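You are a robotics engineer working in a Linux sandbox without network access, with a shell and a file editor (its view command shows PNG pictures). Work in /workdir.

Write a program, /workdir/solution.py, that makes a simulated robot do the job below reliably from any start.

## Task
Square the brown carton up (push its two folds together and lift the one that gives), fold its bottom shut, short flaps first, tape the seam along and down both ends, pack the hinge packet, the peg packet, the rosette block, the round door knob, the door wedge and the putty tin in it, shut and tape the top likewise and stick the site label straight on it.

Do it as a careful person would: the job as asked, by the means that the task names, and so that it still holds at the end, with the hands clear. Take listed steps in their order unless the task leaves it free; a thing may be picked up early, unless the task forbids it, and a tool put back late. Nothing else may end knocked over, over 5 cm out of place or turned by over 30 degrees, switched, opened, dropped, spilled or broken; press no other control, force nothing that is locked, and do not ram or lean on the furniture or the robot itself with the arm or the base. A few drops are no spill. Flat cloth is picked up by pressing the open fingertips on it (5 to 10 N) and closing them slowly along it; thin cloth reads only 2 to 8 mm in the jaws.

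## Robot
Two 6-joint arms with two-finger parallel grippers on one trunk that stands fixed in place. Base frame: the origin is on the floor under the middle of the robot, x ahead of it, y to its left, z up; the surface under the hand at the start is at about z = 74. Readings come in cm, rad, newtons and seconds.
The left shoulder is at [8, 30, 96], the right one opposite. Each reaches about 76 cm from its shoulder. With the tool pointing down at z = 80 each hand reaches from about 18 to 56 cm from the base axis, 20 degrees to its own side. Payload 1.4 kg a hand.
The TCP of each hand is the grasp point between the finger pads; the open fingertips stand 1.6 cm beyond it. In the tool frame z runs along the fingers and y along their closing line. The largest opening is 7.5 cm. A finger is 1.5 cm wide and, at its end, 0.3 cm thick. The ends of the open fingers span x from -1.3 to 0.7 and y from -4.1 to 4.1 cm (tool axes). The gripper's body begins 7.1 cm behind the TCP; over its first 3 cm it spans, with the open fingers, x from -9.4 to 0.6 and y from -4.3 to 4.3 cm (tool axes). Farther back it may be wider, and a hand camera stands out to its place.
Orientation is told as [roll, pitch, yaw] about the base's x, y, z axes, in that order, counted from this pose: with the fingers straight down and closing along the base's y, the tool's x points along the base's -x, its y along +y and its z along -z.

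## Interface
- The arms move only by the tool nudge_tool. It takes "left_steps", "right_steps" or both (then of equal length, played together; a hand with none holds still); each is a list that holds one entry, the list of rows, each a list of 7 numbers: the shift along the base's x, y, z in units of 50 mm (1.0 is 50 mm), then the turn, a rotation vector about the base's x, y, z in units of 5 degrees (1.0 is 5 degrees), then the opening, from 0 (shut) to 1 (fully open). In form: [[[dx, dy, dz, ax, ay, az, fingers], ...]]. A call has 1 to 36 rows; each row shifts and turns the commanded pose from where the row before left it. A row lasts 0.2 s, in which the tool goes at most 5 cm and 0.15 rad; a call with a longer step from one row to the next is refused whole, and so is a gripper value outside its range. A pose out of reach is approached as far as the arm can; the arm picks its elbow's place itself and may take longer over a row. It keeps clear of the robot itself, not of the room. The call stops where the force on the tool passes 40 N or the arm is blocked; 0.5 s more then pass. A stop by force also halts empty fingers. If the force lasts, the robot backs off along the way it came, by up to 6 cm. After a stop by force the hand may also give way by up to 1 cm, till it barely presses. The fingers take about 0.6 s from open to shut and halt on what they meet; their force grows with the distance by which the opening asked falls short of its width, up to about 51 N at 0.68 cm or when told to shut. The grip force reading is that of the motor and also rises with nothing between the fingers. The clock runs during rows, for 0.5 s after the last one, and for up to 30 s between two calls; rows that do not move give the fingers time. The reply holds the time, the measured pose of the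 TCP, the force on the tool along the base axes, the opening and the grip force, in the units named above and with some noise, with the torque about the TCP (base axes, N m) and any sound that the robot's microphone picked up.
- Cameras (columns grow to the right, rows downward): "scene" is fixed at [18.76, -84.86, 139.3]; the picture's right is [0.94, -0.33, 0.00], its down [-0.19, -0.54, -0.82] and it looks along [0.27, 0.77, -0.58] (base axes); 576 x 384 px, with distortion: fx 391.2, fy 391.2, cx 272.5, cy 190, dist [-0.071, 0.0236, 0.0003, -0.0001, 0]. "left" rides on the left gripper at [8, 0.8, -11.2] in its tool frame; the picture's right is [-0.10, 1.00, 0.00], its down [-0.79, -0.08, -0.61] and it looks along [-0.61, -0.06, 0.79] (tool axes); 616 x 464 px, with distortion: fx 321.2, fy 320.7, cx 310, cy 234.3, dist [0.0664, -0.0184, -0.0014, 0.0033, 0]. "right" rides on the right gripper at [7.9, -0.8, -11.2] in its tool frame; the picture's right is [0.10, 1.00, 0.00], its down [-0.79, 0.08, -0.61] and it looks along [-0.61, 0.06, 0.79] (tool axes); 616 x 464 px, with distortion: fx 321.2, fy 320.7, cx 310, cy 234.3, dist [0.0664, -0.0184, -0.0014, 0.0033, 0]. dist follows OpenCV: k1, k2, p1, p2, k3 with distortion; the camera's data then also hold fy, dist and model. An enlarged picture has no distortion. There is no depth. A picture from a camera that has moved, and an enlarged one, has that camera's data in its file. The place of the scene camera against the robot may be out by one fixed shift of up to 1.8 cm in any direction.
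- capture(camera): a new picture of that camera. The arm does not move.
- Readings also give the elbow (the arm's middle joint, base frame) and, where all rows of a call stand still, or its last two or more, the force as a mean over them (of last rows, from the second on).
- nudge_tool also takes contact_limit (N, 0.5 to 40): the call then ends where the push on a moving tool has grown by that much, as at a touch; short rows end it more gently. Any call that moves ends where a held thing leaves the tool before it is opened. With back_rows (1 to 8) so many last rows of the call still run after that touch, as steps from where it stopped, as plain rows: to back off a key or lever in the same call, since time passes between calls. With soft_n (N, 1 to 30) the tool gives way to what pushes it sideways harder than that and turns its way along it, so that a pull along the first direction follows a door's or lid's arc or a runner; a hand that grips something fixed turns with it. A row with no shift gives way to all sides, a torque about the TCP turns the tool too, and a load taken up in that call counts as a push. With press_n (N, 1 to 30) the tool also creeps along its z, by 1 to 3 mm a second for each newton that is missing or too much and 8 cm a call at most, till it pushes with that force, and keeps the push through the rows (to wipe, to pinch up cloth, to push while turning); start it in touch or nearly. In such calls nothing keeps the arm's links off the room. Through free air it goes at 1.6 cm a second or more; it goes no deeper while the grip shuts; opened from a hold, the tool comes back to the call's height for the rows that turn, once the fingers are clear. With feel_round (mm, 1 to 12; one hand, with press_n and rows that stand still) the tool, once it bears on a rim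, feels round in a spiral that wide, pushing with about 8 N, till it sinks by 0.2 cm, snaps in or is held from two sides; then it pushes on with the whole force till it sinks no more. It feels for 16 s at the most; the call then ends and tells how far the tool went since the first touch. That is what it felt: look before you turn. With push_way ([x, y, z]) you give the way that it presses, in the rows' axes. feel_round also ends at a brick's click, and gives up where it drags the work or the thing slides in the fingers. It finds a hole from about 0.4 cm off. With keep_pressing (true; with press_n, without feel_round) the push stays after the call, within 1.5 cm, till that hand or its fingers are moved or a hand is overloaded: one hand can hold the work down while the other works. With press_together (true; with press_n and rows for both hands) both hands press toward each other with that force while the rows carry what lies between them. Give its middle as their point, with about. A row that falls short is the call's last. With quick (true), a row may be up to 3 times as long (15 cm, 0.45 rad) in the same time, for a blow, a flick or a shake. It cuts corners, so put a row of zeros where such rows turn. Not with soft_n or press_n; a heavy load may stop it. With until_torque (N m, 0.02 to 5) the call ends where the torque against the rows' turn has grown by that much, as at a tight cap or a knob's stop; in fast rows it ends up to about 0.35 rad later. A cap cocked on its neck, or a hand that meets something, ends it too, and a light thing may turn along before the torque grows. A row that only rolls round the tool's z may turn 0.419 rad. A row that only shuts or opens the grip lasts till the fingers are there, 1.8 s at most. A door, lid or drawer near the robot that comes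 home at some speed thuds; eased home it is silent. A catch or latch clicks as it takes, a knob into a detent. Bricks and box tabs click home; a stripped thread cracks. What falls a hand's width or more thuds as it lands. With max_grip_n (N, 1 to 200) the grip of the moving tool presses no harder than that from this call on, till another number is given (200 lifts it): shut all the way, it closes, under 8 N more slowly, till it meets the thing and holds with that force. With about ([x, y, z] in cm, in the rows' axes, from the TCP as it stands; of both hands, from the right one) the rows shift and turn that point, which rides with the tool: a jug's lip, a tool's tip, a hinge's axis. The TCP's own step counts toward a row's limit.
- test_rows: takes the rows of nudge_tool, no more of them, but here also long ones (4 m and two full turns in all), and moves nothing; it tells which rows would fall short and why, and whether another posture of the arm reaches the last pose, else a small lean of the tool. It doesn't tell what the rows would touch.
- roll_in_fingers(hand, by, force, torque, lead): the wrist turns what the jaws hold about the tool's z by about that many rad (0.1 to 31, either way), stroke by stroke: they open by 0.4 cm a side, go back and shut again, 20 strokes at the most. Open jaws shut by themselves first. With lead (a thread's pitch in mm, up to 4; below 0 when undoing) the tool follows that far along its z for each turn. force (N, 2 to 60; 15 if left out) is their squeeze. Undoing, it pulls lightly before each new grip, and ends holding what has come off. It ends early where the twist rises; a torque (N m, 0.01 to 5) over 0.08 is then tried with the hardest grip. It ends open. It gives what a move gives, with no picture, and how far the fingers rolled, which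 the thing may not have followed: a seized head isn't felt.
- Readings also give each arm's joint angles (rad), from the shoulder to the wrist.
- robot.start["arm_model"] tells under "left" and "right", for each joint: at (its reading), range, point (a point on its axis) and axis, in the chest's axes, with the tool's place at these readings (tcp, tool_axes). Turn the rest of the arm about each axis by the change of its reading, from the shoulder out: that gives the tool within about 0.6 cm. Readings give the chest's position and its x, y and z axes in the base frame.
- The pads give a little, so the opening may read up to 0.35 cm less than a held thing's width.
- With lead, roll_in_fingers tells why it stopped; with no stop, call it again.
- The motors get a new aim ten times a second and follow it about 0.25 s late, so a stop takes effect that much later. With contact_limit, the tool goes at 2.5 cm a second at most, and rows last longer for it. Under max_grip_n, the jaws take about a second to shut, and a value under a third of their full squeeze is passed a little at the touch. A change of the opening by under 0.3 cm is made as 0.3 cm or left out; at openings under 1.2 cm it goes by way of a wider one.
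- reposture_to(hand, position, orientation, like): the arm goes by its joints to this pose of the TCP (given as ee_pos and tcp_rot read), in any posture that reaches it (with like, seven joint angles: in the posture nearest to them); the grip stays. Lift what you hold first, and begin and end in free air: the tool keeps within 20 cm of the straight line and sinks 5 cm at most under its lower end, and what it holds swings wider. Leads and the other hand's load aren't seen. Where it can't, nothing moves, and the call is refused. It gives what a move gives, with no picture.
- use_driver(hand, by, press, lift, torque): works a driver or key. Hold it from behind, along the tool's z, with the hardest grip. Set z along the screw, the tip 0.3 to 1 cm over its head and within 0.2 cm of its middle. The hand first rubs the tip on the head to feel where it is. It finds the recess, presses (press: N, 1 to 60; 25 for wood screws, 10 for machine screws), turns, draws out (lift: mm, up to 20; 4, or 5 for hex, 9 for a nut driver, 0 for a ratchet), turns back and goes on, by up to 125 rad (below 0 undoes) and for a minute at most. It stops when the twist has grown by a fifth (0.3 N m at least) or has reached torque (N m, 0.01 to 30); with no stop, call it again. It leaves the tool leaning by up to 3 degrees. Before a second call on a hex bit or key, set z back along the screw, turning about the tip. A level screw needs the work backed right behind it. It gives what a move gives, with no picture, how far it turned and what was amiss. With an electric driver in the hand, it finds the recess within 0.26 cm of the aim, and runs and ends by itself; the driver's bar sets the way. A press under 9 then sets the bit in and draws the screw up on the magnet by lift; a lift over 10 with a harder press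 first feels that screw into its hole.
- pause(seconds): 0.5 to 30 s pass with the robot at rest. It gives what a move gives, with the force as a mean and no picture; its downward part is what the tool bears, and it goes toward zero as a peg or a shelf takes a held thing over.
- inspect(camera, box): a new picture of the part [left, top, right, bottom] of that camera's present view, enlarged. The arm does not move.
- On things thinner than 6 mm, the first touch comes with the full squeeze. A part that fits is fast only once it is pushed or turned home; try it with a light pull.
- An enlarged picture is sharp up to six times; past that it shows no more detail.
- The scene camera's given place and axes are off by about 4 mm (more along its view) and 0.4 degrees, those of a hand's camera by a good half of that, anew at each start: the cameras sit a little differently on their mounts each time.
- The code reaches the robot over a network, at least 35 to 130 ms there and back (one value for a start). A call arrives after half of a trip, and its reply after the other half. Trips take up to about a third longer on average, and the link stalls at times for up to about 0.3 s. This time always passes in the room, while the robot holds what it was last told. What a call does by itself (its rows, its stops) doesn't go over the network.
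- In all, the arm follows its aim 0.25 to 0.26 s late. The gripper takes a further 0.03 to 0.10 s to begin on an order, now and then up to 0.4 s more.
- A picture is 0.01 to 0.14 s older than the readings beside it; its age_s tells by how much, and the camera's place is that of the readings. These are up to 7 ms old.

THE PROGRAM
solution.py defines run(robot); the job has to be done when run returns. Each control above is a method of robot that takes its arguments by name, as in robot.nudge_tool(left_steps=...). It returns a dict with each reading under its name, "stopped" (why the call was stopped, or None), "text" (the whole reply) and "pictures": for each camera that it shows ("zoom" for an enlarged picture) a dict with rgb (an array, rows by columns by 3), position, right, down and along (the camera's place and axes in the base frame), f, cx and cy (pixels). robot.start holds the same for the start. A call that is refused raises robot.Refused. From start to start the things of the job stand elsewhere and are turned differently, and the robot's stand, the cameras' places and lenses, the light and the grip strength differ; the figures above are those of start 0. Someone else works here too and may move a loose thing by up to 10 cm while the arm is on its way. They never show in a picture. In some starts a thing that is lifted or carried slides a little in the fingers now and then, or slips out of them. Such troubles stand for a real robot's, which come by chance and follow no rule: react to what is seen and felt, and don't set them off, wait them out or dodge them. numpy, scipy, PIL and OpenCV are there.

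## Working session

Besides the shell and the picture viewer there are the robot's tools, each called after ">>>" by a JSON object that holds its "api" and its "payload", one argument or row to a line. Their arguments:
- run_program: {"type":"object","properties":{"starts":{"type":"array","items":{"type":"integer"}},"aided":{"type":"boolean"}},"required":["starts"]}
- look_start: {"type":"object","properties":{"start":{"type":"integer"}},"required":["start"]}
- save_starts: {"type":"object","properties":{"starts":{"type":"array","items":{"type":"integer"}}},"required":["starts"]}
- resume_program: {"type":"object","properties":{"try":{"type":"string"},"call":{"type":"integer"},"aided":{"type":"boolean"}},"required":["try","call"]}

Start 0 reads:
t: 0.0
left_ee_pos: [35.34, 29.47, 95.71]
left_tcp_rot: [0.007, -0.003, -0.002]
left_contact_force: [-1.0, 0.3, -0.1]
left_moment: [0.01, -0.01, 0.0]
left_opening: 7.5
left_gripper_force: 0.0
left_joint angles: [0.019, 0.248, 0.0, 1.635, 1.253, 1.578, 0.017]
left_elbow: [14.51, 29.8, 121.61]
right_ee_pos: [26.86, -2.89, 99.63]
right_tcp_rot: [0.012, 0.005, 0.014]
right_contact_force: [-0.3, -0.3, 0.0]
right_moment: [-0.01, -0.03, -0.03]
right_opening: 7.5
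right_gripper_force: 0.1
right_joint angles: [0.817, 0.386, 0.0, 1.299, 1.452, 1.559, 0.803]
right_elbow: [14.2, -21.3, 120.5]
chest position: [0.01, 0.02, 96.02]
chest axes: [[1.0, 0.0, 0.0], [0.0, 1.0, 0.0], [0.0, 0.0, 1.0]]
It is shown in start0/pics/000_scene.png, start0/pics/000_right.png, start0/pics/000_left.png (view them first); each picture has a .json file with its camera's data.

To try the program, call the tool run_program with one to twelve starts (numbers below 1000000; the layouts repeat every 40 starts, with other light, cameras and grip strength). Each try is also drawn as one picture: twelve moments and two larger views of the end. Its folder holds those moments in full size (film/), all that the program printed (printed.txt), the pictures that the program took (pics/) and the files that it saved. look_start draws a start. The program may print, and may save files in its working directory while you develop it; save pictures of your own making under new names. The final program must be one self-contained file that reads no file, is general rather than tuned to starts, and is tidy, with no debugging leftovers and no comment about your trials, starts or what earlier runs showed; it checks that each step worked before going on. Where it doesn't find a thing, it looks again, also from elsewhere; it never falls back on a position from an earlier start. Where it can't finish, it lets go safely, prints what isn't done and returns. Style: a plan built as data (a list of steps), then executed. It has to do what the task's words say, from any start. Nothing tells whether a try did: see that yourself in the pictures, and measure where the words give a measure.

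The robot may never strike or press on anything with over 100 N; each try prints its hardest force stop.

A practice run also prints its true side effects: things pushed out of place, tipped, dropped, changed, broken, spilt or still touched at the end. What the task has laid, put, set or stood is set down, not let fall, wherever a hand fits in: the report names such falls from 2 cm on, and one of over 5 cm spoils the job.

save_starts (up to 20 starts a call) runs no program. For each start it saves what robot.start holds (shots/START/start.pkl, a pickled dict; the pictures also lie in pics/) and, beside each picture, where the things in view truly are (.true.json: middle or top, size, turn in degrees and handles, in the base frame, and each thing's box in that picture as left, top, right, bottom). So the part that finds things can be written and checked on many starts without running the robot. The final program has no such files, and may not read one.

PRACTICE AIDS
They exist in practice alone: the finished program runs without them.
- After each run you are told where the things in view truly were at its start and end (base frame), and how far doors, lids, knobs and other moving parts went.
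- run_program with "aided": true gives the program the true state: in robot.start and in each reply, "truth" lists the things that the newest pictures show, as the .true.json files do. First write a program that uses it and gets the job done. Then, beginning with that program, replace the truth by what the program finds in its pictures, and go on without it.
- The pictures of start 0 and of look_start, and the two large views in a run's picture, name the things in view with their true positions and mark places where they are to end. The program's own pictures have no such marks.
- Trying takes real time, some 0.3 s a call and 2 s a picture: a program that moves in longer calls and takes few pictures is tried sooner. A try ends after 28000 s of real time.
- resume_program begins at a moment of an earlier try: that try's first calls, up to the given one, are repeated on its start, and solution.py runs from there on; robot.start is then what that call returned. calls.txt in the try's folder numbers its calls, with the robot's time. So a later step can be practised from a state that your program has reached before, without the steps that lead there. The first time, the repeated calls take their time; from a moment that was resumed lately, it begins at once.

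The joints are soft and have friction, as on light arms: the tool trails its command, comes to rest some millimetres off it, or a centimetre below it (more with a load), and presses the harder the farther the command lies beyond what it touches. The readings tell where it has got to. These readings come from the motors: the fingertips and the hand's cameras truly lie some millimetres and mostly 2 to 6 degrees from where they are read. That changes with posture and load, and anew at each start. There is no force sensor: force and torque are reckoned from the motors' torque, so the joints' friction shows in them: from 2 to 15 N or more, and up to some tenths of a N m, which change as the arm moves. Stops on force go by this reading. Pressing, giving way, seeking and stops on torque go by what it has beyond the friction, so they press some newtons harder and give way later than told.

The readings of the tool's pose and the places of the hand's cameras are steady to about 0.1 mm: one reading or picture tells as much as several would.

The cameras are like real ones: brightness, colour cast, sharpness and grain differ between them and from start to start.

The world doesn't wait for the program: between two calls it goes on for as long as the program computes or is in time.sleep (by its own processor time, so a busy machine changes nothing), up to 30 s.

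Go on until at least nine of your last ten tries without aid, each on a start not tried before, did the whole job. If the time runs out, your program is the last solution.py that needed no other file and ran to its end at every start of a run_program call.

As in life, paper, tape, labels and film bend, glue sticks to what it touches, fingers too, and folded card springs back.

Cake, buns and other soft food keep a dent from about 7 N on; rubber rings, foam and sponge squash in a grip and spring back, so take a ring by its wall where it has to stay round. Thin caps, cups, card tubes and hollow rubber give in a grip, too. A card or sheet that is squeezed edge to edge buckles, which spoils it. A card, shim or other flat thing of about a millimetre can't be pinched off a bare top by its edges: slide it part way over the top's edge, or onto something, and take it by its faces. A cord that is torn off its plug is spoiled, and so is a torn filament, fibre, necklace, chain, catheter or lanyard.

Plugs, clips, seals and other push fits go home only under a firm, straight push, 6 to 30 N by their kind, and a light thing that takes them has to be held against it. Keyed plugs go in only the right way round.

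```bash
cd /workdir; ls -laR . | head -50; cat start0/pics/*.json; nproc; free -g; python3 -V
```

```text
.:
total 16
drwxr-xr-x  4 agent agent 4096 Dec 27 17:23 .
drwxr-xr-x 22 root  root  4096 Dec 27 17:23 ..
drwxr-xr-x  2 agent agent 4096 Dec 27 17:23 pics
drwxr-xr-x  3 agent agent 4096 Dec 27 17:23 start0

./pics:
total 8
drwxr-xr-x 2 agent agent 4096 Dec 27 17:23 .
drwxr-xr-x 4 agent agent 4096 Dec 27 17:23 ..

./start0:
total 12
drwxr-xr-x 3 agent agent 4096 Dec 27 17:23 .
drwxr-xr-x 4 agent agent 4096 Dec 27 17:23 ..
drwxr-xr-x 2 agent agent 4096 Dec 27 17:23 pics

./start0/pics:
total 1064
drwxr-xr-x 2 agent agent   4096 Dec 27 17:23 .
drwxr-xr-x 3 agent agent   4096 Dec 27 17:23 ..
-rw-r--r-- 1 agent agent    273 Jan  1  1970 000_left.json
-rw-r--r-- 1 agent agent 372020 Jan  1  1970 000_left.png
-rw-r--r-- 1 agent agent    273 Jan  1  1970 000_right.json
-rw-r--r-- 1 agent agent 375658 Jan  1  1970 000_right.png
-rw-r--r-- 1 agent agent    273 Jan  1  1970 000_scene.json
-rw-r--r-- 1 agent agent 316635 Jan  1  1970 000_scene.png
{"position": [27.37, 30.23, 106.98], "right": [0.1005, 0.9949, 0.0077], "down": [0.7837, -0.084, 0.6156], "along": [0.613, -0.0558, -0.7881], "f": 321.2, "cx": 310.0, "cy": 234.3, "fy": 320.7, "dist": [0.0664, -0.0184, -0.0014, 0.0033, 0], "model": "radial", "age_s": 0.02}{"position": [19.0, -3.87, 110.9], "right": [-0.1096, 0.9939, 0.0126], "down": [0.7888, 0.0793, 0.6094], "along": [0.6047, 0.0767, -0.7927], "f": 321.2, "cx": 310.0, "cy": 234.3, "fy": 320.7, "dist": [0.0664, -0.0184, -0.0014, 0.0033, 0], "model": "radial", "age_s": 0.043}{"position": [18.76, -84.86, 139.3], "right": [0.9433, -0.3319, 0.0], "down": [-0.1909, -0.5426, -0.818], "along": [0.2715, 0.7717, -0.5752], "f": 391.2, "cx": 272.5, "cy": 190.0, "fy": 391.2, "dist":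 [-0.071, 0.0236, 0.0003, -0.0001, 0], "model": "radial", "age_s": 0.129}2
               total        used        free      shared  buff/cache   available
Mem:               3           0           3           0           0           3
Swap:              0           0           0
Python 3.13.15
```

View /workdir/start0/pics/000_scene.png

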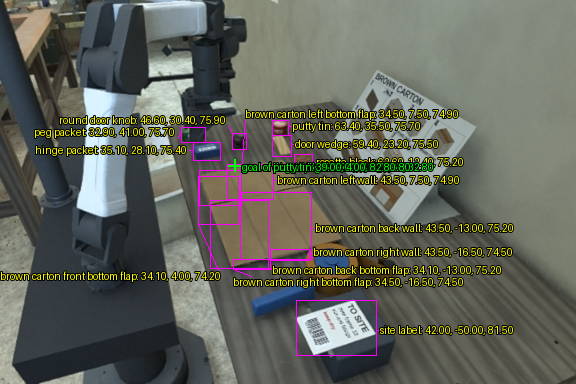

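View /workdir/start0/pics/000_right.png

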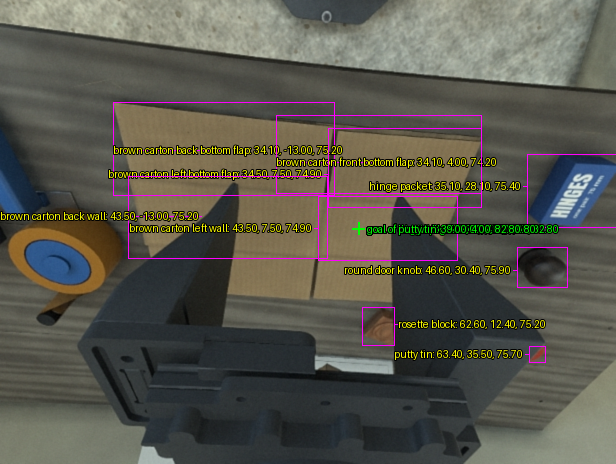

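View /workdir/start0/pics/000_left.png

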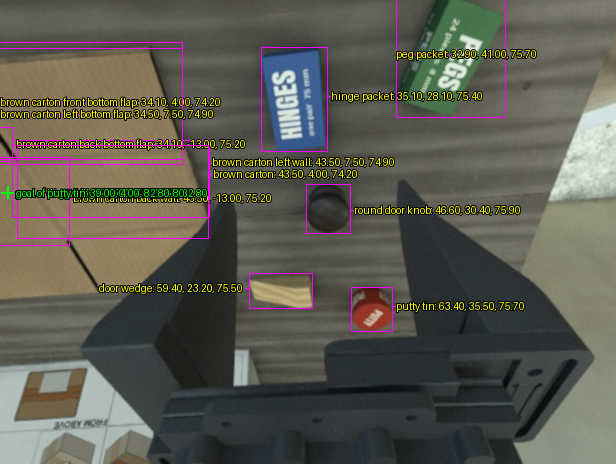

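>>> {"api": "save_starts", "payload": {
  "starts": [0,1,2,3,4,5,6,7,8,9,10,11,12,13,14,15,16,17,18,19]
}}

```text
shots/0: start.pkl, pics/000_scene.true.json, pics/000_right.true.json, pics/000_left.true.json
shots/1: start.pkl, pics/000_scene.true.json, pics/000_right.true.json, pics/000_left.true.json
shots/2: start.pkl, pics/000_scene.true.json, pics/000_right.true.json, pics/000_left.true.json
shots/3: start.pkl, pics/000_scene.true.json, pics/000_right.true.json, pics/000_left.true.json
shots/4: start.pkl, pics/000_scene.true.json, pics/000_right.true.json, pics/000_left.true.json
shots/5: start.pkl, pics/000_scene.true.json, pics/000_right.true.json, pics/000_left.true.json
shots/6: start.pkl, pics/000_scene.true.json, pics/000_right.true.json, pics/000_left.true.json
shots/7: start.pkl, pics/000_scene.true.json, pics/000_right.true.json, pics/000_left.true.json
shots/8: start.pkl, pics/000_scene.true.json, pics/000_right.true.json, pics/000_left.true.json
shots/9: start.pkl, pics/000_scene.true.json, pics/000_right.true.json, pics/000_left.true.json
shots/10: start.pkl, pics/000_scene.true.json, pics/000_right.true.json, pics/000_left.true.json
shots/11: start.pkl, pics/000_scene.true.json, pics/000_right.true.json, pics/000_left.true.json
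shots/12: start.pkl, pics/000_scene.true.json, pics/000_right.true.json, pics/000_left.true.json
shots/13: start.pkl, pics/000_scene.true.json, pics/000_right.true.json, pics/000_left.true.json
shots/14: start.pkl, pics/000_scene.true.json, pics/000_right.true.json, pics/000_left.true.json
shots/15: start.pkl, pics/000_scene.true.json, pics/000_right.true.json, pics/000_left.true.json
shots/16: start.pkl, pics/000_scene.true.json, pics/000_right.true.json, pics/000_left.true.json
shots/17: start.pkl, pics/000_scene.true.json, pics/000_right.true.json, pics/000_left.true.json
shots/18: start.pkl, pics/000_scene.true.json, pics/000_right.true.json, pics/000_left.true.json
shots/19: start.pkl, pics/000_scene.true.json, pics/000_right.true.json, pics/000_left.true.json
```

>>> {"api": "look_start", "payload": {
  "start": 1
}}

```text
t: 0.0
left_ee_pos: [25.26, 58.65, 95.63]
left_tcp_rot: [0.016, 0.004, 0.012]
left_contact_force: [0.3, 0.4, 0.1]
left_moment: [0.03, -0.03, 0.03]
left_opening: 7.49
left_gripper_force: 0.0
left_joint angles: [-0.876, 0.38, 0.0, 1.466, 1.286, 1.585, -0.864]
left_elbow: [13.59, 39.12, 120.5]
right_ee_pos: [26.78, -3.8, 95.79]
right_tcp_rot: [0.011, 0.005, 0.011]
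right_contact_force: [-0.1, 0.4, 0.4]
right_moment: [0.03, 0.03, 0.0]
right_opening: 7.49
right_gripper_force: 0.2
right_joint angles: [0.801, 0.349, 0.0, 1.501, 1.286, 1.56, 0.791]
right_elbow: [13.72, -22.1, 120.79]
chest position: [0.01, 0.01, 96.0]
chest axes: [[1.0, -0.0002, 0.0], [0.0002, 1.0, 0.0], [0.0, 0.0, 1.0]]
pictures: runs/002_start1/pics/000_scene.png, runs/002_start1/pics/000_right.png, runs/002_start1/pics/000_left.png
```

```bash
cd /workdir; python3 - <<'E'
import json,pickle
for c in ['scene','left','right']:
    d=json.load(open(f'shots/0/pics/000_{c}.true.json'))
    print(c,type(d))
    for x in (d if isinstance(d,list) else d.items()):
        print(x)
s=pickle.load(open('shots/0/start.pkl','rb'))
for k,v in s.items():
    if k!='pictures': print(k,':',v)
print({k:(v if k!='rgb' else v.shape) for k,v in s['pictures']['left'].items()})
E
ls shots/0/pics; pip list 2>/dev/null
```

```text
scene <class 'dict'>
('time_s', 0.0)
('things', [{'name': 'brown carton', 'centre': [43.5, 4.0, 74.2], 'size': [24.0, 10.1, 0.4], 'yaw': -90.0, 'tilt': 0, 'foot_top_z': [74.0, 74.3]}, {'name': 'hinge packet', 'centre': [35.1, 28.1, 75.4], 'size': [8.0, 4.8, 2.8], 'yaw': -179.0, 'tilt': 0, 'foot_top_z': [74.0, 76.8], 'box': [193, 142, 220, 160]}, {'name': 'brown carton inside', 'top': [39.0, 4.0, 82.8], 'size': [22.8, 15.8], 'yaw': -90.0}, {'name': 'peg packet', 'centre': [32.9, 41.0, 75.7], 'size': [7.5, 4.5, 3.4], 'yaw': -21.0, 'tilt': 0, 'foot_top_z': [74.0, 77.4], 'box': [181, 127, 205, 142]}, {'name': 'rosette block', 'centre': [62.6, 12.4, 75.2], 'size': [5.6, 5.6, 2.4], 'yaw': -23.0, 'tilt': 0, 'foot_top_z': [74.0, 76.4], 'box': [294, 154, 312, 168]}, {'name': 'round door knob', 'centre': [46.6, 30.4, 75.9], 'size': [4.8, 4.8, 3.9], 'yaw': 103.0, 'tilt': 0,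 'foot_top_z': [74.0, 77.9], 'box': [232, 133, 246, 149]}, {'name': 'door wedge', 'centre': [59.4, 23.2, 75.5], 'size': [8.4, 3.6, 3.0], 'yaw': -88.0, 'tilt': 0, 'foot_top_z': [74.0, 77.0], 'box': [272, 135, 291, 156]}, {'name': 'putty tin', 'centre': [63.4, 35.5, 75.7], 'size': [5.4, 5.4, 3.4], 'yaw': -34.0, 'tilt': 0, 'foot_top_z': [74.0, 77.4], 'box': [272, 120, 288, 135]}, {'name': 'site label', 'centre': [42.0, -50.0, 81.5], 'size': [7.6, 11.4, 0.0], 'yaw': -90.0, 'tilt': 0, 'foot_top_z': [81.4, 81.6], 'box': [296, 300, 376, 355]}, {'name': 'brown carton back bottom flap', 'centre': [34.1, -13.0, 75.2], 'handles': [[30.6, -16.9, 75.2]], 'moves': 'turns', 'axis': [0.0, -1.0, 0.0], 'pivot': [38.4, -13.0, 75.2], 'now': 0.0, 'shut_open': [90.0, 0.0], 'box': [210, 200, 268, 268]}, {'name': 'brown carton front bottom flap', 'centre': [34.1, 4.0, 74.2], 'handles': [[30.6, 7.9, 74.2]], 'moves': 'turns', 'axis': [0.0, 1.0, 0.0], 'pivot': [38.4, 4.0, 74.2], 'now': 0.0, 'shut_open': [90.0, 0.0], 'box': [198, 176, 238, 224]}, {'name': 'brown carton left bottom flap', 'centre': [34.5, 7.5, 74.9], 'handles': [[31.0, 4.8, 75.0]], 'moves': 'turns', 'axis': [0.0, -1.0, 0.03], 'pivot': [38.8, 7.5, 74.9], 'now': 0.0, 'shut_open': [90.0, 0.0], 'box': [199, 170, 241, 205]}, {'name': 'brown carton right bottom flap', 'centre': [34.5, -16.5, 74.5], 'handles': [[31.0, -13.8, 74.4]], 'moves': 'turns', 'axis': [0.0, 1.0, -0.03], 'pivot': [38.8, -16.5, 74.5], 'now': -0.0, 'shut_open': [90.0, 0.0], 'box': [233, 259, 270, 269]}, {'name': 'brown carton back wall', 'centre': [43.5, -13.0, 75.2], 'moves': 'turns', 'axis': [-1.0, 0.0, 0.0], 'pivot': [43.5, -25.0, 75.0], 'now': 178.0, 'shut_open': [90.0, 0.0], 'box': [240, 192, 311, 259]}, {'name': 'brown carton left wall', 'centre': [43.5, 7.5, 74.9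], 'moves': 'turns', 'axis': [-1.0, 0.0, 0.0], 'pivot': [43.5, -1.0, 75.0], 'now': 2.0, 'shut_open': [90.0, 0.0], 'box': [227, 164, 273, 199]}, {'name': 'brown carton right wall', 'centre': [43.5, -16.5, 74.5], 'moves': 'turns', 'axis': [-1.0, 0.0, 0.0], 'pivot': [43.5, -8.0, 74.3], 'now': 2.0, 'shut_open': [90.0, 0.0], 'box': [270, 249, 309, 260]}])
left <class 'dict'>
('time_s', 0.0)
('things', [{'name': 'brown carton', 'centre': [43.5, 4.0, 74.2], 'size': [24.0, 10.1, 0.4], 'yaw': -90.0, 'tilt': 0, 'foot_top_z': [74.0, 74.3], 'box': [12, 140, 209, 217]}, {'name': 'hinge packet', 'centre': [35.1, 28.1, 75.4], 'size': [8.0, 4.8, 2.8], 'yaw': -179.0, 'tilt': 0, 'foot_top_z': [74.0, 76.8], 'box': [261, 47, 327, 151]}, {'name': 'brown carton inside', 'top': [39.0, 4.0, 82.8], 'size': [22.8, 15.8], 'yaw': -90.0}, {'name': 'peg packet', 'centre': [32.9, 41.0, 75.7], 'size': [7.5, 4.5, 3.4], 'yaw': -21.0, 'tilt': 0, 'foot_top_z': [74.0, 77.4], 'box': [396, -6, 505, 117]}, {'name': 'rosette block', 'centre': [62.6, 12.4, 75.2], 'size': [5.6, 5.6, 2.4], 'yaw': -23.0, 'tilt': 0, 'foot_top_z': [74.0, 76.4]}, {'name': 'round door knob', 'centre': [46.6, 30.4, 75.9], 'size': [4.8, 4.8, 3.9], 'yaw': 103.0, 'tilt': 0, 'foot_top_z': [74.0, 77.9], 'box': [306, 184, 350, 233]}, {'name': 'door wedge', 'centre': [59.4, 23.2, 75.5], 'size': [8.4, 3.6, 3.0], 'yaw': -88.0, 'tilt': 0, 'foot_top_z': [74.0, 77.0], 'box': [249, 273, 312, 308]}, {'name': 'putty tin', 'centre': [63.4, 35.5, 75.7], 'size': [5.4, 5.4, 3.4], 'yaw': -34.0, 'tilt': 0, 'foot_top_z': [74.0, 77.4], 'box': [351, 287, 392, 331]}, {'name': 'site label', 'centre': [42.0, -50.0, 81.5], 'size': [7.6, 11.4, 0.0], 'yaw': -90.0, 'tilt': 0, 'foot_top_z': [81.4, 81.6]}, {'name': 'brown carton back bottom flap', 'centre': [34.1, -13.0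, 75.2], 'handles': [[30.6, -16.9, 75.2]], 'moves': 'turns', 'axis': [0.0, -1.0, 0.0], 'pivot': [38.4, -13.0, 75.2], 'now': 0.0, 'shut_open': [90.0, 0.0], 'box': [-7, 127, 12, 161]}, {'name': 'brown carton front bottom flap', 'centre': [34.1, 4.0, 74.2], 'handles': [[30.6, 7.9, 74.2]], 'moves': 'turns', 'axis': [0.0, 1.0, 0.0], 'pivot': [38.4, 4.0, 74.2], 'now': 0.0, 'shut_open': [90.0, 0.0], 'box': [-9, 42, 182, 159]}, {'name': 'brown carton left bottom flap', 'centre': [34.5, 7.5, 74.9], 'handles': [[31.0, 4.8, 75.0]], 'moves': 'turns', 'axis': [0.0, -1.0, 0.03], 'pivot': [38.8, 7.5, 74.9], 'now': 0.0, 'shut_open': [90.0, 0.0], 'box': [-9, 48, 182, 164]}, {'name': 'brown carton right bottom flap', 'centre': [34.5, -16.5, 74.5], 'handles': [[31.0, -13.8, 74.4]], 'moves': 'turns', 'axis': [0.0, 1.0, -0.03], 'pivot': [38.8, -16.5, 74.5], 'now': -0.0, 'shut_open': [90.0, 0.0]}, {'name': 'brown carton back wall', 'centre': [43.5, -13.0, 75.2], 'moves': 'turns', 'axis': [-1.0, 0.0, 0.0], 'pivot': [43.5, -25.0, 75.0], 'now': 178.0, 'shut_open': [90.0, 0.0], 'box': [-7, 157, 69, 245]}, {'name': 'brown carton left wall', 'centre': [43.5, 7.5, 74.9], 'moves': 'turns', 'axis': [-1.0, 0.0, 0.0], 'pivot': [43.5, -1.0, 75.0], 'now': 2.0, 'shut_open': [90.0, 0.0], 'box': [17, 145, 208, 238]}, {'name': 'brown carton right wall', 'centre': [43.5, -16.5, 74.5], 'moves': 'turns', 'axis': [-1.0, 0.0, 0.0], 'pivot': [43.5, -8.0, 74.3], 'now': 2.0, 'shut_open': [90.0, 0.0]}])
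right <class 'dict'>
('time_s', 0.0)
('things', [{'name': 'brown carton', 'centre': [43.5, 4.0, 74.2], 'size': [24.0, 10.1, 0.4], 'yaw': -90.0, 'tilt': 0, 'foot_top_z': [74.0, 74.3]}, {'name': 'hinge packet', 'centre': [35.1, 28.1, 75.4], 'size': [8.0, 4.8, 2.8], 'yaw': -179.0, 'tilt': 0, 'foot_top_z': [74.0, 76.8], 'box': [527, 154, 620, 227]}, {'name': 'brown carton inside', 'top': [39.0, 4.0, 82.8], 'size': [22.8, 15.8], 'yaw': -90.0}, {'name': 'peg packet', 'centre': [32.9, 41.0, 75.7], 'size': [7.5, 4.5, 3.4], 'yaw': -21.0, 'tilt': 0, 'foot_top_z': [74.0, 77.4]}, {'name': 'rosette block', 'centre': [62.6, 12.4, 75.2], 'size': [5.6, 5.6, 2.4], 'yaw': -23.0, 'tilt': 0, 'foot_top_z': [74.0, 76.4], 'box': [362, 307, 394, 345]}, {'name': 'round door knob', 'centre': [46.6, 30.4, 75.9], 'size': [4.8, 4.8, 3.9], 'yaw': 103.0, 'tilt': 0, 'foot_top_z': [74.0, 77.9], 'box': [517, 247, 567, 287]}, {'name': 'door wedge', 'centre': [59.4, 23.2, 75.5], 'size': [8.4, 3.6, 3.0], 'yaw': -88.0, 'tilt': 0, 'foot_top_z': [74.0, 77.0]}, {'name': 'putty tin', 'centre': [63.4, 35.5, 75.7], 'size': [5.4, 5.4, 3.4], 'yaw': -34.0, 'tilt': 0, 'foot_top_z': [74.0, 77.4], 'box': [529, 346, 545, 362]}, {'name': 'site label', 'centre': [42.0, -50.0, 81.5], 'size': [7.6, 11.4, 0.0], 'yaw': -90.0, 'tilt': 0, 'foot_top_z': [81.4, 81.6]}, {'name': 'brown carton back bottom flap', 'centre': [34.1, -13.0, 75.2], 'handles': [[30.6, -16.9, 75.2]], 'moves': 'turns', 'axis': [0.0, -1.0, 0.0], 'pivot': [38.4, -13.0, 75.2], 'now': 0.0, 'shut_open': [90.0, 0.0], 'box': [113, 102, 334, 195]}, {'name': 'brown carton front bottom flap', 'centre': [34.1, 4.0, 74.2], 'handles': [[30.6, 7.9, 74.2]], 'moves': 'turns', 'axis': [0.0, 1.0, 0.0], 'pivot': [38.4, 4.0, 74.2], 'now': 0.0, 'shut_open': [90.0, 0.0], 'box': [276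, 115, 481, 193]}, {'name': 'brown carton left bottom flap', 'centre': [34.5, 7.5, 74.9], 'handles': [[31.0, 4.8, 75.0]], 'moves': 'turns', 'axis': [0.0, -1.0, 0.03], 'pivot': [38.8, 7.5, 74.9], 'now': 0.0, 'shut_open': [90.0, 0.0], 'box': [328, 128, 481, 207]}, {'name': 'brown carton right bottom flap', 'centre': [34.5, -16.5, 74.5], 'handles': [[31.0, -13.8, 74.4]], 'moves': 'turns', 'axis': [0.0, 1.0, -0.03], 'pivot': [38.8, -16.5, 74.5], 'now': -0.0, 'shut_open': [90.0, 0.0]}, {'name': 'brown carton back wall', 'centre': [43.5, -13.0, 75.2], 'moves': 'turns', 'axis': [-1.0, 0.0, 0.0], 'pivot': [43.5, -25.0, 75.0], 'now': 178.0, 'shut_open': [90.0, 0.0], 'box': [128, 176, 327, 258]}, {'name': 'brown carton left wall', 'centre': [43.5, 7.5, 74.9], 'moves': 'turns', 'axis': [-1.0, 0.0, 0.0], 'pivot': [43.5, -1.0, 75.0], 'now': 2.0, 'shut_open': [90.0, 0.0], 'box': [318, 196, 457, 260]}, {'name': 'brown carton right wall', 'centre': [43.5, -16.5, 74.5], 'moves': 'turns', 'axis': [-1.0, 0.0, 0.0], 'pivot': [43.5, -8.0, 74.3], 'now': 2.0, 'shut_open': [90.0, 0.0]}])
stopped : None
text : t: 0.0
left_ee_pos: [35.34, 29.47, 95.71]
left_tcp_rot: [0.007, -0.003, -0.002]
left_contact_force: [-1.0, 0.3, -0.1]
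left_moment: [0.01, -0.01, 0.0]
left_opening: 7.5
left_gripper_force: 0.0
left_joint angles: [0.019, 0.248, 0.0, 1.635, 1.253, 1.578, 0.017]
left_elbow: [14.51, 29.8, 121.61]
right_ee_pos: [26.86, -2.89, 99.63]
right_tcp_rot: [0.012, 0.005, 0.014]
right_contact_force: [-0.3, -0.3, 0.0]
right_moment: [-0.01, -0.03, -0.03]
right_opening: 7.5
right_gripper_force: 0.1
right_joint angles: [0.817, 0.386, 0.0, 1.299, 1.452, 1.559, 0.803]
right_elbow: [14.2, -21.3, 120.5]
chest position: [0.01, 0.02, 96.02]
chest axes: [[1.0, 0.0, 0.0], [0.0, 1.0, 0.0], [0.0, 0.0, 1.0]]
t : 0.0
left_ee_pos : [35.34, 29.47, 95.71]
left_tcp_rot : [0.007, -0.003, -0.002]
left_contact_force : [-1.0, 0.3, -0.1]
left_moment : [0.01, -0.01, 0.0]
left_opening : 7.5
left_gripper_force : 0.0
left_joint angles : [0.019, 0.248, 0.0, 1.635, 1.253, 1.578, 0.017]
left_elbow : [14.51, 29.8, 121.61]
right_ee_pos : [26.86, -2.89, 99.63]
right_tcp_rot : [0.012, 0.005, 0.014]
right_contact_force : [-0.3, -0.3, 0.0]
right_moment : [-0.01, -0.03, -0.03]
right_opening : 7.5
right_gripper_force : 0.1
right_joint angles : [0.817, 0.386, 0.0, 1.299, 1.452, 1.559, 0.803]
right_elbow : [14.2, -21.3, 120.5]
chest position : [0.01, 0.02, 96.02]
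chest axes : [[1.0, 0.0, 0.0], [0.0, 1.0, 0.0], [0.0, 0.0, 1.0]]
arm_model : {'left': {'at': [0.01937, 0.24853, 0.0, 1.6352, 1.25402, 1.5783, 0.01693], 'range': [[-2.58309, 3.01942], [-1.53589, 2.05949], [0.0, 0.0], [0.03491, 3.05433], [-1.53589, 1.53589], [0.03491, 3.10669], [-2.05949, 2.05949]], 'point': [[6.0, 30.0, -4.09], [8.0, 29.96, 0.0], [8.0, 29.96, 0.0], [14.49, 29.83, 25.59], [39.65, 29.34, 23.75], [43.62, 29.27, 16.37], [39.69, 29.37, 12.82]], 'axis': [[0.0, 0.0, -1.0], [0.0194, 0.9998, 0.0], [0.0, 0.0, 0.0], [0.0194, 0.9998, 0.0], [0.0194, 0.9998, 0.0], [0.9998, -0.0194, 0.0039], [-0.004, -0.0074, 1.0]], 'slides': [False, False, False, False, False, False, False], 'tcp': [35.34, 29.48, -0.29], 'tool_axes': [[-1.0, 0.0025, -0.004], [0.0024, 1.0, 0.0074], [0.004, 0.0074, -1.0]]}, 'right': {'at': [0.81594, 0.38642, 0.0, 1.29765, 1.45246, 1.55823, 0.80285], 'range': [[-2.58309, 3.01942], [-1.53589, 2.05949], [0.0, 0.0], [0.03491, 3.05433], [-1.53589, 1.53589], [0.03491, 3.10669], [-2.05949, 2.05949]], 'point': [[6.0, -30.0, -4.09], [7.37, -28.54, 0.0], [7.37, -28.54, 0.0], [14.19, -21.29, 24.45], [31.33, -3.07, 27.64], [34.06, -0.16, 20.26], [31.34, -3.0, 16.72]], 'axis': [[0.0, 0.0, 1.0], [-0.7284, 0.6851, 0.0], [0.0, 0.0, 0.0], [-0.7284, 0.6851, 0.0], [-0.7284, 0.6851, 0.0], [-0.6851, -0.7284, -0.0051], [-0.0057, 0.0123, -0.9999]], 'slides': [False, False, False, False, False, False, False], 'tcp': [26.86, -2.89, 3.64], 'tool_axes': [[-0.9999, -0.0132, 0.0055], [-0.0131, 0.9998, 0.0124], [-0.0057, 0.0123, -0.9999]]}}
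{'position': array([ 27.37,  30.23, 106.98]), 'right': array([0.1005, 0.9949, 0.0077]), 'down': array([ 0.7837, -0.084 ,  0.6156]), 'along': array([ 0.613 , -0.0558, -0.7881]), 'f': 321.2, 'cx': 310.0, 'cy': 234.3, 'fy': 320.7, 'dist': array([ 0.0664, -0.0184, -0.0014,  0.0033,  0.    ]), 'model': 'radial', 'age_s': 0.02, 'rgb': (464, 616, 3)}
000_left.json
000_left.png
000_left.true.json
000_right.json
000_right.png
000_right.true.json
000_scene.json
000_scene.png
000_scene.true.json
```

View /workdir/shots/0/pics/000_scene.png

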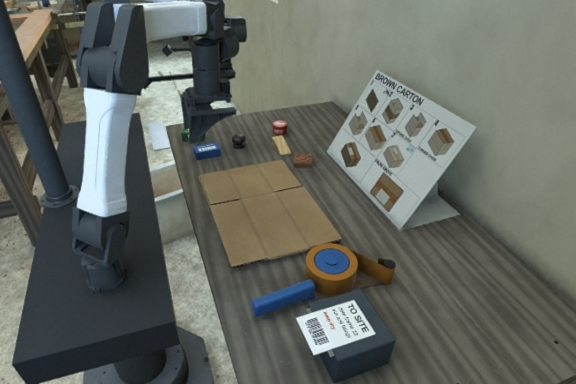

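```bash
cd /workdir; mkdir -p tmp; python3 - <<'E'
import json,pickle,cv2,numpy as np
ims=[]
for i in range(20):
    d=json.load(open(f'shots/{i}/pics/000_scene.true.json'))
    s=pickle.load(open(f'shots/{i}/start.pkl','rb'))
    print(i, 'L',s['left_ee_pos'],'R',s['right_ee_pos'],'chest',s['chest position'], 'cam', s['pictures']['scene']['position'], s['pictures']['scene']['f'])
    for t in d['things']:
        if 'size' in t: print('    ',t['name'],t.get('centre',t.get('top')),t['size'],t['yaw'])
    im=cv2.imread(f'shots/{i}/pics/000_scene.png'); cv2.putText(im,str(i),(5,25),0,0.9,(0,255,255),2); ims.append(im)
for k in range(2):
    g=ims[k*9:(k+1)*9]
    cv2.imwrite(f'tmp/m{k}.png',np.vstack([np.hstack(g[r*3:r*3+3]) for r in range(3)]))
E
```

```text
0 L [35.34, 29.47, 95.71] R [26.86, -2.89, 99.63] chest [0.01, 0.02, 96.02] cam [ 18.76 -84.86 139.3 ] 391.2
     brown carton [43.5, 4.0, 74.2] [24.0, 10.1, 0.4] -90.0
     hinge packet [35.1, 28.1, 75.4] [8.0, 4.8, 2.8] -179.0
     brown carton inside [39.0, 4.0, 82.8] [22.8, 15.8] -90.0
     peg packet [32.9, 41.0, 75.7] [7.5, 4.5, 3.4] -21.0
     rosette block [62.6, 12.4, 75.2] [5.6, 5.6, 2.4] -23.0
     round door knob [46.6, 30.4, 75.9] [4.8, 4.8, 3.9] 103.0
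     door wedge [59.4, 23.2, 75.5] [8.4, 3.6, 3.0] -88.0
     putty tin [63.4, 35.5, 75.7] [5.4, 5.4, 3.4] -34.0
     site label [42.0, -50.0, 81.5] [7.6, 11.4, 0.0] -90.0
1 L [25.26, 58.65, 95.63] R [26.78, -3.8, 95.79] chest [0.01, 0.01, 96.0] cam [ 15.96  60.52 171.66] 388.4
     brown carton [51.4, 7.5, 74.2] [24.0, 10.1, 0.4] -82.0
     hinge packet [55.8, 35.1, 75.4] [8.0, 4.8, 2.8] 174.0
     brown carton inside [47.0, 6.9, 82.8] [22.8, 15.8] -82.0
     peg packet [41.8, 29.2, 75.7] [7.5, 4.5, 3.4] 12.0
     rosette block [58.8, 25.9, 75.2] [5.6, 5.6, 2.4] -161.0
     round door knob [71.4, 27.9, 75.9] [4.8, 4.8, 3.9] -109.0
     door wedge [66.3, 39.3, 75.5] [8.4, 3.6, 3.0] -24.0
     putty tin [47.2, 49.9, 75.7] [5.4, 5.4, 3.4] 116.0
     site label [51.7, -48.6, 81.5] [7.6, 11.4, 0.0] -111.0
2 L [29.64, 33.17, 99.95] R [26.88, 1.13, 95.91] chest [-0.01, -0.0, 96.0] cam [ 11.13 111.95 163.46] 502.5
     brown carton [53.5, 19.0, 74.2] [24.0, 10.1, 0.4] -90.0
     hinge packet [52.1, 36.5, 75.4] [8.0, 4.8, 2.8] 106.0
     brown carton inside [49.0, 19.0, 82.8] [22.8, 15.8] -90.0
     peg packet [42.1, 55.2, 75.7] [7.5, 4.5, 3.4] -74.0
     rosette block [42.2, 45.8, 75.2] [5.6, 5.6, 2.4] -142.0
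     round door knob [61.7, 38.0, 75.9] [4.8, 4.8, 3.9] 159.0
     door wedge [55.3, 54.9, 75.5] [8.4, 3.6, 3.0] -142.0
     putty tin [71.7, 48.9, 75.7] [5.4, 5.4, 3.4] 26.0
     site label [52.0, -35.0, 81.5] [7.6, 11.4, 0.0] -90.0
3 L [22.18, 60.64, 95.66] R [27.12, -1.67, 95.74] chest [-0.0, 0.01, 96.0] cam [  9.88  58.71 172.04] 364.7
     brown carton [43.7, 10.9, 74.2] [24.0, 10.1, 0.4] -99.0
     hinge packet [35.0, 32.9, 75.4] [8.0, 4.8, 2.8] -49.0
     brown carton inside [39.3, 11.5, 82.8] [22.8, 15.8] -99.0
     peg packet [36.1, 46.1, 75.7] [7.5, 4.5, 3.4] -89.0
     rosette block [62.4, 5.4, 75.2] [5.6, 5.6, 2.4] 104.0
     round door knob [47.7, 39.6, 75.9] [4.8, 4.8, 3.9] -5.0
     door wedge [51.0, 47.3, 75.5] [8.4, 3.6, 3.0] -172.0
     putty tin [62.9, 42.1, 75.7] [5.4, 5.4, 3.4] -56.0
     site label [32.2, -43.7, 81.5] [7.6, 11.4, 0.0] -105.0
4 L [19.37, 52.55, 102.64] R [30.6, -38.11, 95.45] chest [0.01, -0.02, 95.98] cam [ 23.17 -55.71 170.03] 325.6
     brown carton [43.5, 9.0, 74.2] [24.0, 10.1, 0.4] -90.0
     hinge packet [33.0, 27.0, 75.4] [8.0, 4.8, 2.8] -2.0
     brown carton inside [39.0, 9.0, 82.8] [22.8, 15.8] -90.0
     peg packet [54.7, 45.6, 75.7] [7.5, 4.5, 3.4] 99.0
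     rosette block [44.4, 44.9, 75.2] [5.6, 5.6, 2.4] 128.0
     round door knob [63.0, 40.1, 75.9] [4.8, 4.8, 3.9] -90.0
     door wedge [30.7, 42.6, 75.5] [8.4, 3.6, 3.0] 96.0
     putty tin [61.6, 13.4, 75.7] [5.4, 5.4, 3.4] -26.0
     site label [42.0, -45.0, 81.5] [7.6, 11.4, 0.0] -90.0
     label feeder [44.6, -45.0, 77.7] [12.0, 11.8, 7.5] -90.0
     blue tape gun [45.9, -30.3, 76.9] [30.7, 12.5, 5.8] 5.0
5 L [18.59, 62.24, 95.57] R [26.83, 4.06, 95.84] chest [0.0, 0.0, 96.0] cam [ 25.57  78.12 164.13] 385.0
     brown carton [46.5, 27.8, 74.2] [24.0, 10.1, 0.4] -86.0
     hinge packet [51.2, 57.0, 75.4] [8.0, 4.8, 2.8] 30.0
     brown carton inside [42.1, 27.4, 82.8] [22.8, 15.8] -86.0
     peg packet [31.3, 47.6, 75.7] [7.5, 4.5, 3.4] -11.0
     rosette block [37.3, 61.1, 75.2] [5.6, 5.6, 2.4] -152.0
     round door knob [40.0, 46.9, 75.9] [4.8, 4.8, 3.9] -90.0
     door wedge [51.2, 46.8, 75.5] [8.4, 3.6, 3.0] 162.0
     putty tin [67.3, 41.1, 75.7] [5.4, 5.4, 3.4] 4.0
     site label [41.3, -31.4, 81.5] [7.6, 11.4, 0.0] -93.0
     blue tape gun [46.8, -11.6, 76.9] [30.7, 12.5, 5.8] -4.0
6 L [29.6, 35.05, 95.67] R [27.04, 2.5, 97.97] chest [0.01, -0.01, 96.0] cam [ 25.68 -63.63 163.81] 342.8
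     brown carton [43.7, 15.5, 74.2] [24.0, 10.1, 0.4] -84.0
     hinge packet [46.9, 36.0, 75.4] [8.0, 4.8, 2.8] 80.0
     brown carton inside [39.2, 15.0, 82.8] [22.8, 15.8] -84.0
     peg packet [65.0, 51.0, 75.7] [7.5, 4.5, 3.4] -22.0
     rosette block [65.4, 14.9, 75.2] [5.6, 5.6, 2.4] -148.0
     round door knob [45.0, 47.9, 75.9] [4.8, 4.8, 3.9] 37.0
     door wedge [57.0, 31.1, 75.5] [8.4, 3.6, 3.0] -16.0
     putty tin [58.5, 41.1, 75.7] [5.4, 5.4, 3.4] -135.0
     site label [48.9, -44.7, 81.5] [7.6, 11.4, 0.0] -66.0
7 L [31.65, 46.35, 95.71] R [26.96, 0.42, 95.82] chest [-0.01, 0.01, 96.0] cam [-27.57  81.21 185.7 ] 502.5
     brown carton [38.5, 24.0, 74.2] [24.0, 10.1, 0.4] -90.0
     hinge packet [50.3, 41.2, 75.4] [8.0, 4.8, 2.8] 5.0
     brown carton inside [34.0, 24.0, 82.8] [22.8, 15.8] -90.0
     peg packet [27.4, 49.8, 75.7] [7.5, 4.5, 3.4] -84.0
     rosette block [57.2, 30.5, 75.2] [5.6, 5.6, 2.4] 14.0
     round door knob [58.5, 55.0, 75.9] [4.8, 4.8, 3.9] -109.0
     door wedge [28.2, 61.7, 75.5] [8.4, 3.6, 3.0] 146.0
     putty tin [37.0, 43.8, 75.7] [5.4, 5.4, 3.4] 153.0
     site label [37.0, -30.0, 81.5] [7.6, 11.4, 0.0] -90.0
     blue tape gun [40.9, -15.3, 76.9] [30.7, 12.5, 5.8] 5.0
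8 L [32.3, 22.98, 95.69] R [26.83, -4.52, 95.77] chest [-0.01, -0.02, 96.01] cam [ 21.53 -71.11 162.31] 367.8
     brown carton [41.5, 6.6, 74.2] [24.0, 10.1, 0.4] -67.0
     hinge packet [42.3, 50.1, 75.4] [8.0, 4.8, 2.8] 174.0
     brown carton inside [37.3, 4.8, 82.8] [22.8, 15.8] -67.0
     peg packet [66.0, 43.5, 75.7] [7.5, 4.5, 3.4] 177.0
     rosette block [69.8, 20.3, 75.2] [5.6, 5.6, 2.4] -83.0
     round door knob [39.8, 28.2, 75.9] [4.8, 4.8, 3.9] -7.0
     door wedge [56.5, 23.7, 75.5] [8.4, 3.6, 3.0] 175.0
     putty tin [52.8, 35.6, 75.7] [5.4, 5.4, 3.4] 32.0
     site label [47.9, -48.6, 81.5] [7.6, 11.4, 0.0] -82.0
9 L [27.32, 35.75, 98.27] R [26.66, 3.94, 95.8] chest [-0.0, -0.01, 95.99] cam [ 28.99  88.22 148.37] 412.6
     brown carton [49.5, 22.0, 74.2] [24.0, 10.1, 0.4] -88.0
     hinge packet [40.8, 40.5, 75.4] [8.0, 4.8, 2.8] -28.0
     brown carton inside [45.1, 21.8, 82.8] [22.8, 15.8] -88.0
     peg packet [73.4, 47.2, 75.7] [7.5, 4.5, 3.4] -77.0
     rosette block [53.8, 51.0, 75.2] [5.6, 5.6, 2.4] -68.0
     round door knob [45.4, 58.0, 75.9] [4.8, 4.8, 3.9] 170.0
     door wedge [65.3, 38.6, 75.5] [8.4, 3.6, 3.0] -10.0
     putty tin [64.9, 55.9, 75.7] [5.4, 5.4, 3.4] -59.0
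     site label [63.0, -31.9, 81.5] [7.6, 11.4, 0.0] -97.0
10 L [28.18, 27.79, 99.46] R [27.13, -1.66, 95.75] chest [-0.01, 0.02, 95.99] cam [ 18.78  81.47 146.07] 465.7
     brown carton [38.5, 14.4, 74.2] [24.0, 10.1, 0.4] -83.0
     hinge packet [37.3, 33.7, 75.4] [8.0, 4.8, 2.8] -168.0
     brown carton inside [34.1, 13.9, 82.8] [22.8, 15.8] -83.0
     peg packet [59.1, 38.3, 75.7] [7.5, 4.5, 3.4] -47.0
     rosette block [45.6, 42.4, 75.2] [5.6, 5.6, 2.4] -64.0
     round door knob [62.1, 16.4, 75.9] [4.8, 4.8, 3.9] 105.0
     door wedge [63.4, 2.5, 75.5] [8.4, 3.6, 3.0] 114.0
     putty tin [35.5, 45.0, 75.7] [5.4, 5.4, 3.4] 49.0
11 L [31.14, 38.29, 95.71] R [27.11, 1.29, 95.8] chest [-0.02, -0.02, 95.98] cam [ 26.77   5.5  187.21] 466.5
     brown carton [51.2, 20.5, 74.2] [24.0, 10.1, 0.4] -100.0
     hinge packet [40.1, 39.3, 75.4] [8.0, 4.8, 2.8] 23.0
     brown carton inside [46.8, 21.3, 82.8] [22.8, 15.8] -100.0
     peg packet [43.7, 54.0, 75.7] [7.5, 4.5, 3.4] 103.0
     rosette block [52.8, 38.5, 75.2] [5.6, 5.6, 2.4] 99.0
     round door knob [51.9, 47.8, 75.9] [4.8, 4.8, 3.9] 76.0
     door wedge [66.9, 41.5, 75.5] [8.4, 3.6, 3.0] 0.0
     putty tin [67.4, 51.9, 75.7] [5.4, 5.4, 3.4] 117.0
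     site label [36.6, -39.1, 81.5] [7.6, 11.4, 0.0] -82.0
12 L [30.44, 25.29, 99.12] R [27.07, -0.86, 95.82] chest [0.0, -0.0, 95.99] cam [  4.26  17.45 220.05] 502.5
     brown carton [38.2, 7.2, 74.2] [24.0, 10.1, 0.4] -72.0
     hinge packet [27.2, 28.0, 75.4] [8.0, 4.8, 2.8] 22.0
     brown carton inside [33.9, 5.8, 82.8] [22.8, 15.8] -72.0
     peg packet [39.1, 39.3, 75.7] [7.5, 4.5, 3.4] 46.0
     rosette block [37.9, 25.7, 75.2] [5.6, 5.6, 2.4] -8.0
     round door knob [55.3, 43.6, 75.9] [4.8, 4.8, 3.9] 51.0
     door wedge [54.2, 22.4, 75.5] [8.4, 3.6, 3.0] -88.0
     putty tin [49.0, 33.6, 75.7] [5.4, 5.4, 3.4] -90.0
     site label [48.4, -47.3, 81.5] [7.6, 11.4, 0.0] -94.0
13 L [30.16, 25.77, 98.37] R [32.35, -8.28, 95.79] chest [-0.01, -0.01, 95.98] cam [ 21.03 -77.76 156.34] 374.2
     brown carton [44.3, 0.5, 74.2] [24.0, 10.1, 0.4] -94.0
     hinge packet [38.2, 23.7, 75.4] [8.0, 4.8, 2.8] 88.0
     brown carton inside [39.9, 0.8, 82.8] [22.8, 15.8] -94.0
     peg packet [32.0, 35.9, 75.7] [7.5, 4.5, 3.4] -117.0
     rosette block [61.7, 35.1, 75.2] [5.6, 5.6, 2.4] -103.0
     round door knob [48.3, 24.1, 75.9] [4.8, 4.8, 3.9] 92.0
     door wedge [44.4, 33.5, 75.5] [8.4, 3.6, 3.0] -152.0
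     putty tin [59.0, 22.7, 75.7] [5.4, 5.4, 3.4] -179.0
     site label [44.7, -53.1, 81.5] [7.6, 11.4, 0.0] -111.0
14 L [30.13, 25.78, 102.15] R [27.05, -3.57, 95.86] chest [0.0, -0.01, 96.02] cam [   4.06 -110.88  157.79] 502.5
     brown carton [53.4, 9.0, 74.2] [24.0, 10.1, 0.4] -83.0
     hinge packet [31.2, 4.0, 75.4] [8.0, 4.8, 2.8] 144.0
     brown carton inside [48.9, 8.4, 82.8] [22.8, 15.8] -83.0
     peg packet [53.2, 50.0, 75.7] [7.5, 4.5, 3.4] 44.0
     rosette block [31.8, 38.0, 75.2] [5.6, 5.6, 2.4] -95.0
     round door knob [33.5, 28.1, 75.9] [4.8, 4.8, 3.9] -126.0
     door wedge [42.9, 31.1, 75.5] [8.4, 3.6, 3.0] -76.0
     putty tin [36.4, 46.3, 75.7] [5.4, 5.4, 3.4] -65.0
     site label [30.2, -48.5, 81.5] [7.6, 11.4, 0.0] -84.0
     blue tape gun [46.5, -27.5, 76.9] [30.7, 12.5, 5.8] -4.0
15 L [28.36, 35.38, 101.07] R [26.81, 3.08, 95.92] chest [0.01, 0.0, 96.01] cam [-30.88 104.56 215.98] 502.5
     brown carton [40.6, 14.6, 74.2] [24.0, 10.1, 0.4] -69.0
     hinge packet [32.9, 39.8, 75.4] [8.0, 4.8, 2.8] 148.0
     brown carton inside [36.4, 12.9, 82.8] [22.8, 15.8] -69.0
     peg packet [43.1, 53.9, 75.7] [7.5, 4.5, 3.4] -153.0
     rosette block [45.3, 43.4, 75.2] [5.6, 5.6, 2.4] 112.0
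     round door knob [55.0, 43.0, 75.9] [4.8, 4.8, 3.9] -123.0
     door wedge [52.0, 33.8, 75.5] [8.4, 3.6, 3.0] -19.0
     putty tin [56.2, 55.2, 75.7] [5.4, 5.4, 3.4] -83.0
     site label [47.7, -38.8, 81.5] [7.6, 11.4, 0.0] -84.0
16 L [27.03, 36.28, 101.03] R [26.78, 3.18, 98.32] chest [-0.0, -0.02, 96.0] cam [ 21.25 -66.84 154.02] 366.0
     brown carton [42.0, 12.6, 74.2] [24.0, 10.1, 0.4] -69.0
     hinge packet [36.8, 31.2, 75.4] [8.0, 4.8, 2.8] -5.0
     brown carton inside [37.8, 11.0, 82.8] [22.8, 15.8] -69.0
     peg packet [55.0, 46.1, 75.7] [7.5, 4.5, 3.4] -97.0
     rosette block [43.0, 53.3, 75.2] [5.6, 5.6, 2.4] -36.0
     round door knob [56.9, 37.3, 75.9] [4.8, 4.8, 3.9] 79.0
     door wedge [43.3, 39.8, 75.5] [8.4, 3.6, 3.0] -9.0
     putty tin [68.4, 38.2, 75.7] [5.4, 5.4, 3.4] -40.0
     site label [46.0, -42.1, 81.5] [7.6, 11.4, 0.0] -103.0
17 L [29.36, 34.16, 95.65] R [30.5, -38.06, 95.27] chest [0.01, -0.0, 96.0] cam [-16.86 -66.25 193.5 ] 465.9
     brown carton [36.7, 9.1, 74.2] [24.0, 10.1, 0.4] -63.0
     hinge packet [36.5, 28.3, 75.4] [8.0, 4.8, 2.8] -95.0
     brown carton inside [32.7, 7.0, 82.8] [22.8, 15.8] -63.0
     peg packet [28.6, 39.9, 75.7] [7.5, 4.5, 3.4] 96.0
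     rosette block [36.7, 47.2, 75.2] [5.6, 5.6, 2.4] 48.0
     round door knob [62.1, 17.8, 75.9] [4.8, 4.8, 3.9] 61.0
     door wedge [56.4, 28.1, 75.5] [8.4, 3.6, 3.0] -165.0
     putty tin [56.9, 39.3, 75.7] [5.4, 5.4, 3.4] 82.0
     site label [33.2, -46.9, 81.5] [7.6, 11.4, 0.0] -122.0
     label feeder [35.4, -48.3, 77.7] [12.0, 11.8, 7.5] -122.0
     blue tape gun [49.2, -27.8, 76.9] [30.7, 12.5, 5.8] 1.0
18 L [15.69, 53.51, 100.67] R [26.69, 4.61, 95.77] chest [-0.01, 0.01, 96.0] cam [-53.04 100.89 205.8 ] 502.5
     brown carton [42.5, 18.2, 74.2] [24.0, 10.1, 0.4] -87.0
     hinge packet [47.7, 47.6, 75.4] [8.0, 4.8, 2.8] -173.0
     brown carton inside [38.1, 17.9, 82.8] [22.8, 15.8] -87.0
     peg packet [39.7, 37.0, 75.7] [7.5, 4.5, 3.4] -154.0
     rosette block [45.7, 59.5, 75.2] [5.6, 5.6, 2.4] 140.0
     round door knob [64.2, 55.5, 75.9] [4.8, 4.8, 3.9] -17.0
     door wedge [33.4, 52.2, 75.5] [8.4, 3.6, 3.0] -61.0
     putty tin [62.1, 31.9, 75.7] [5.4, 5.4, 3.4] -133.0
     site label [50.0, -38.0, 81.5] [7.6, 11.4, 0.0] -69.0
19 L [33.32, 41.47, 95.72] R [27.16, 1.52, 95.83] chest [-0.0, 0.0, 96.0] cam [ 16.57 148.79 200.15] 502.5
     brown carton [41.4, 22.9, 74.2] [24.0, 10.1, 0.4] -74.0
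     hinge packet [36.8, 40.8, 75.4] [8.0, 4.8, 2.8] -164.0
     brown carton inside [37.1, 21.7, 82.8] [22.8, 15.8] -74.0
     peg packet [38.4, 51.5, 75.7] [7.5, 4.5, 3.4] 54.0
     rosette block [51.0, 45.3, 75.2] [5.6, 5.6, 2.4] -136.0
     round door knob [60.5, 46.0, 75.9] [4.8, 4.8, 3.9] 173.0
     door wedge [72.9, 43.6, 75.5] [8.4, 3.6, 3.0] 34.0
     putty tin [48.1, 59.6, 75.7] [5.4, 5.4, 3.4] 142.0
     blue tape gun [44.1, -18.5, 76.9] [30.7, 12.5, 5.8] 7.0
```

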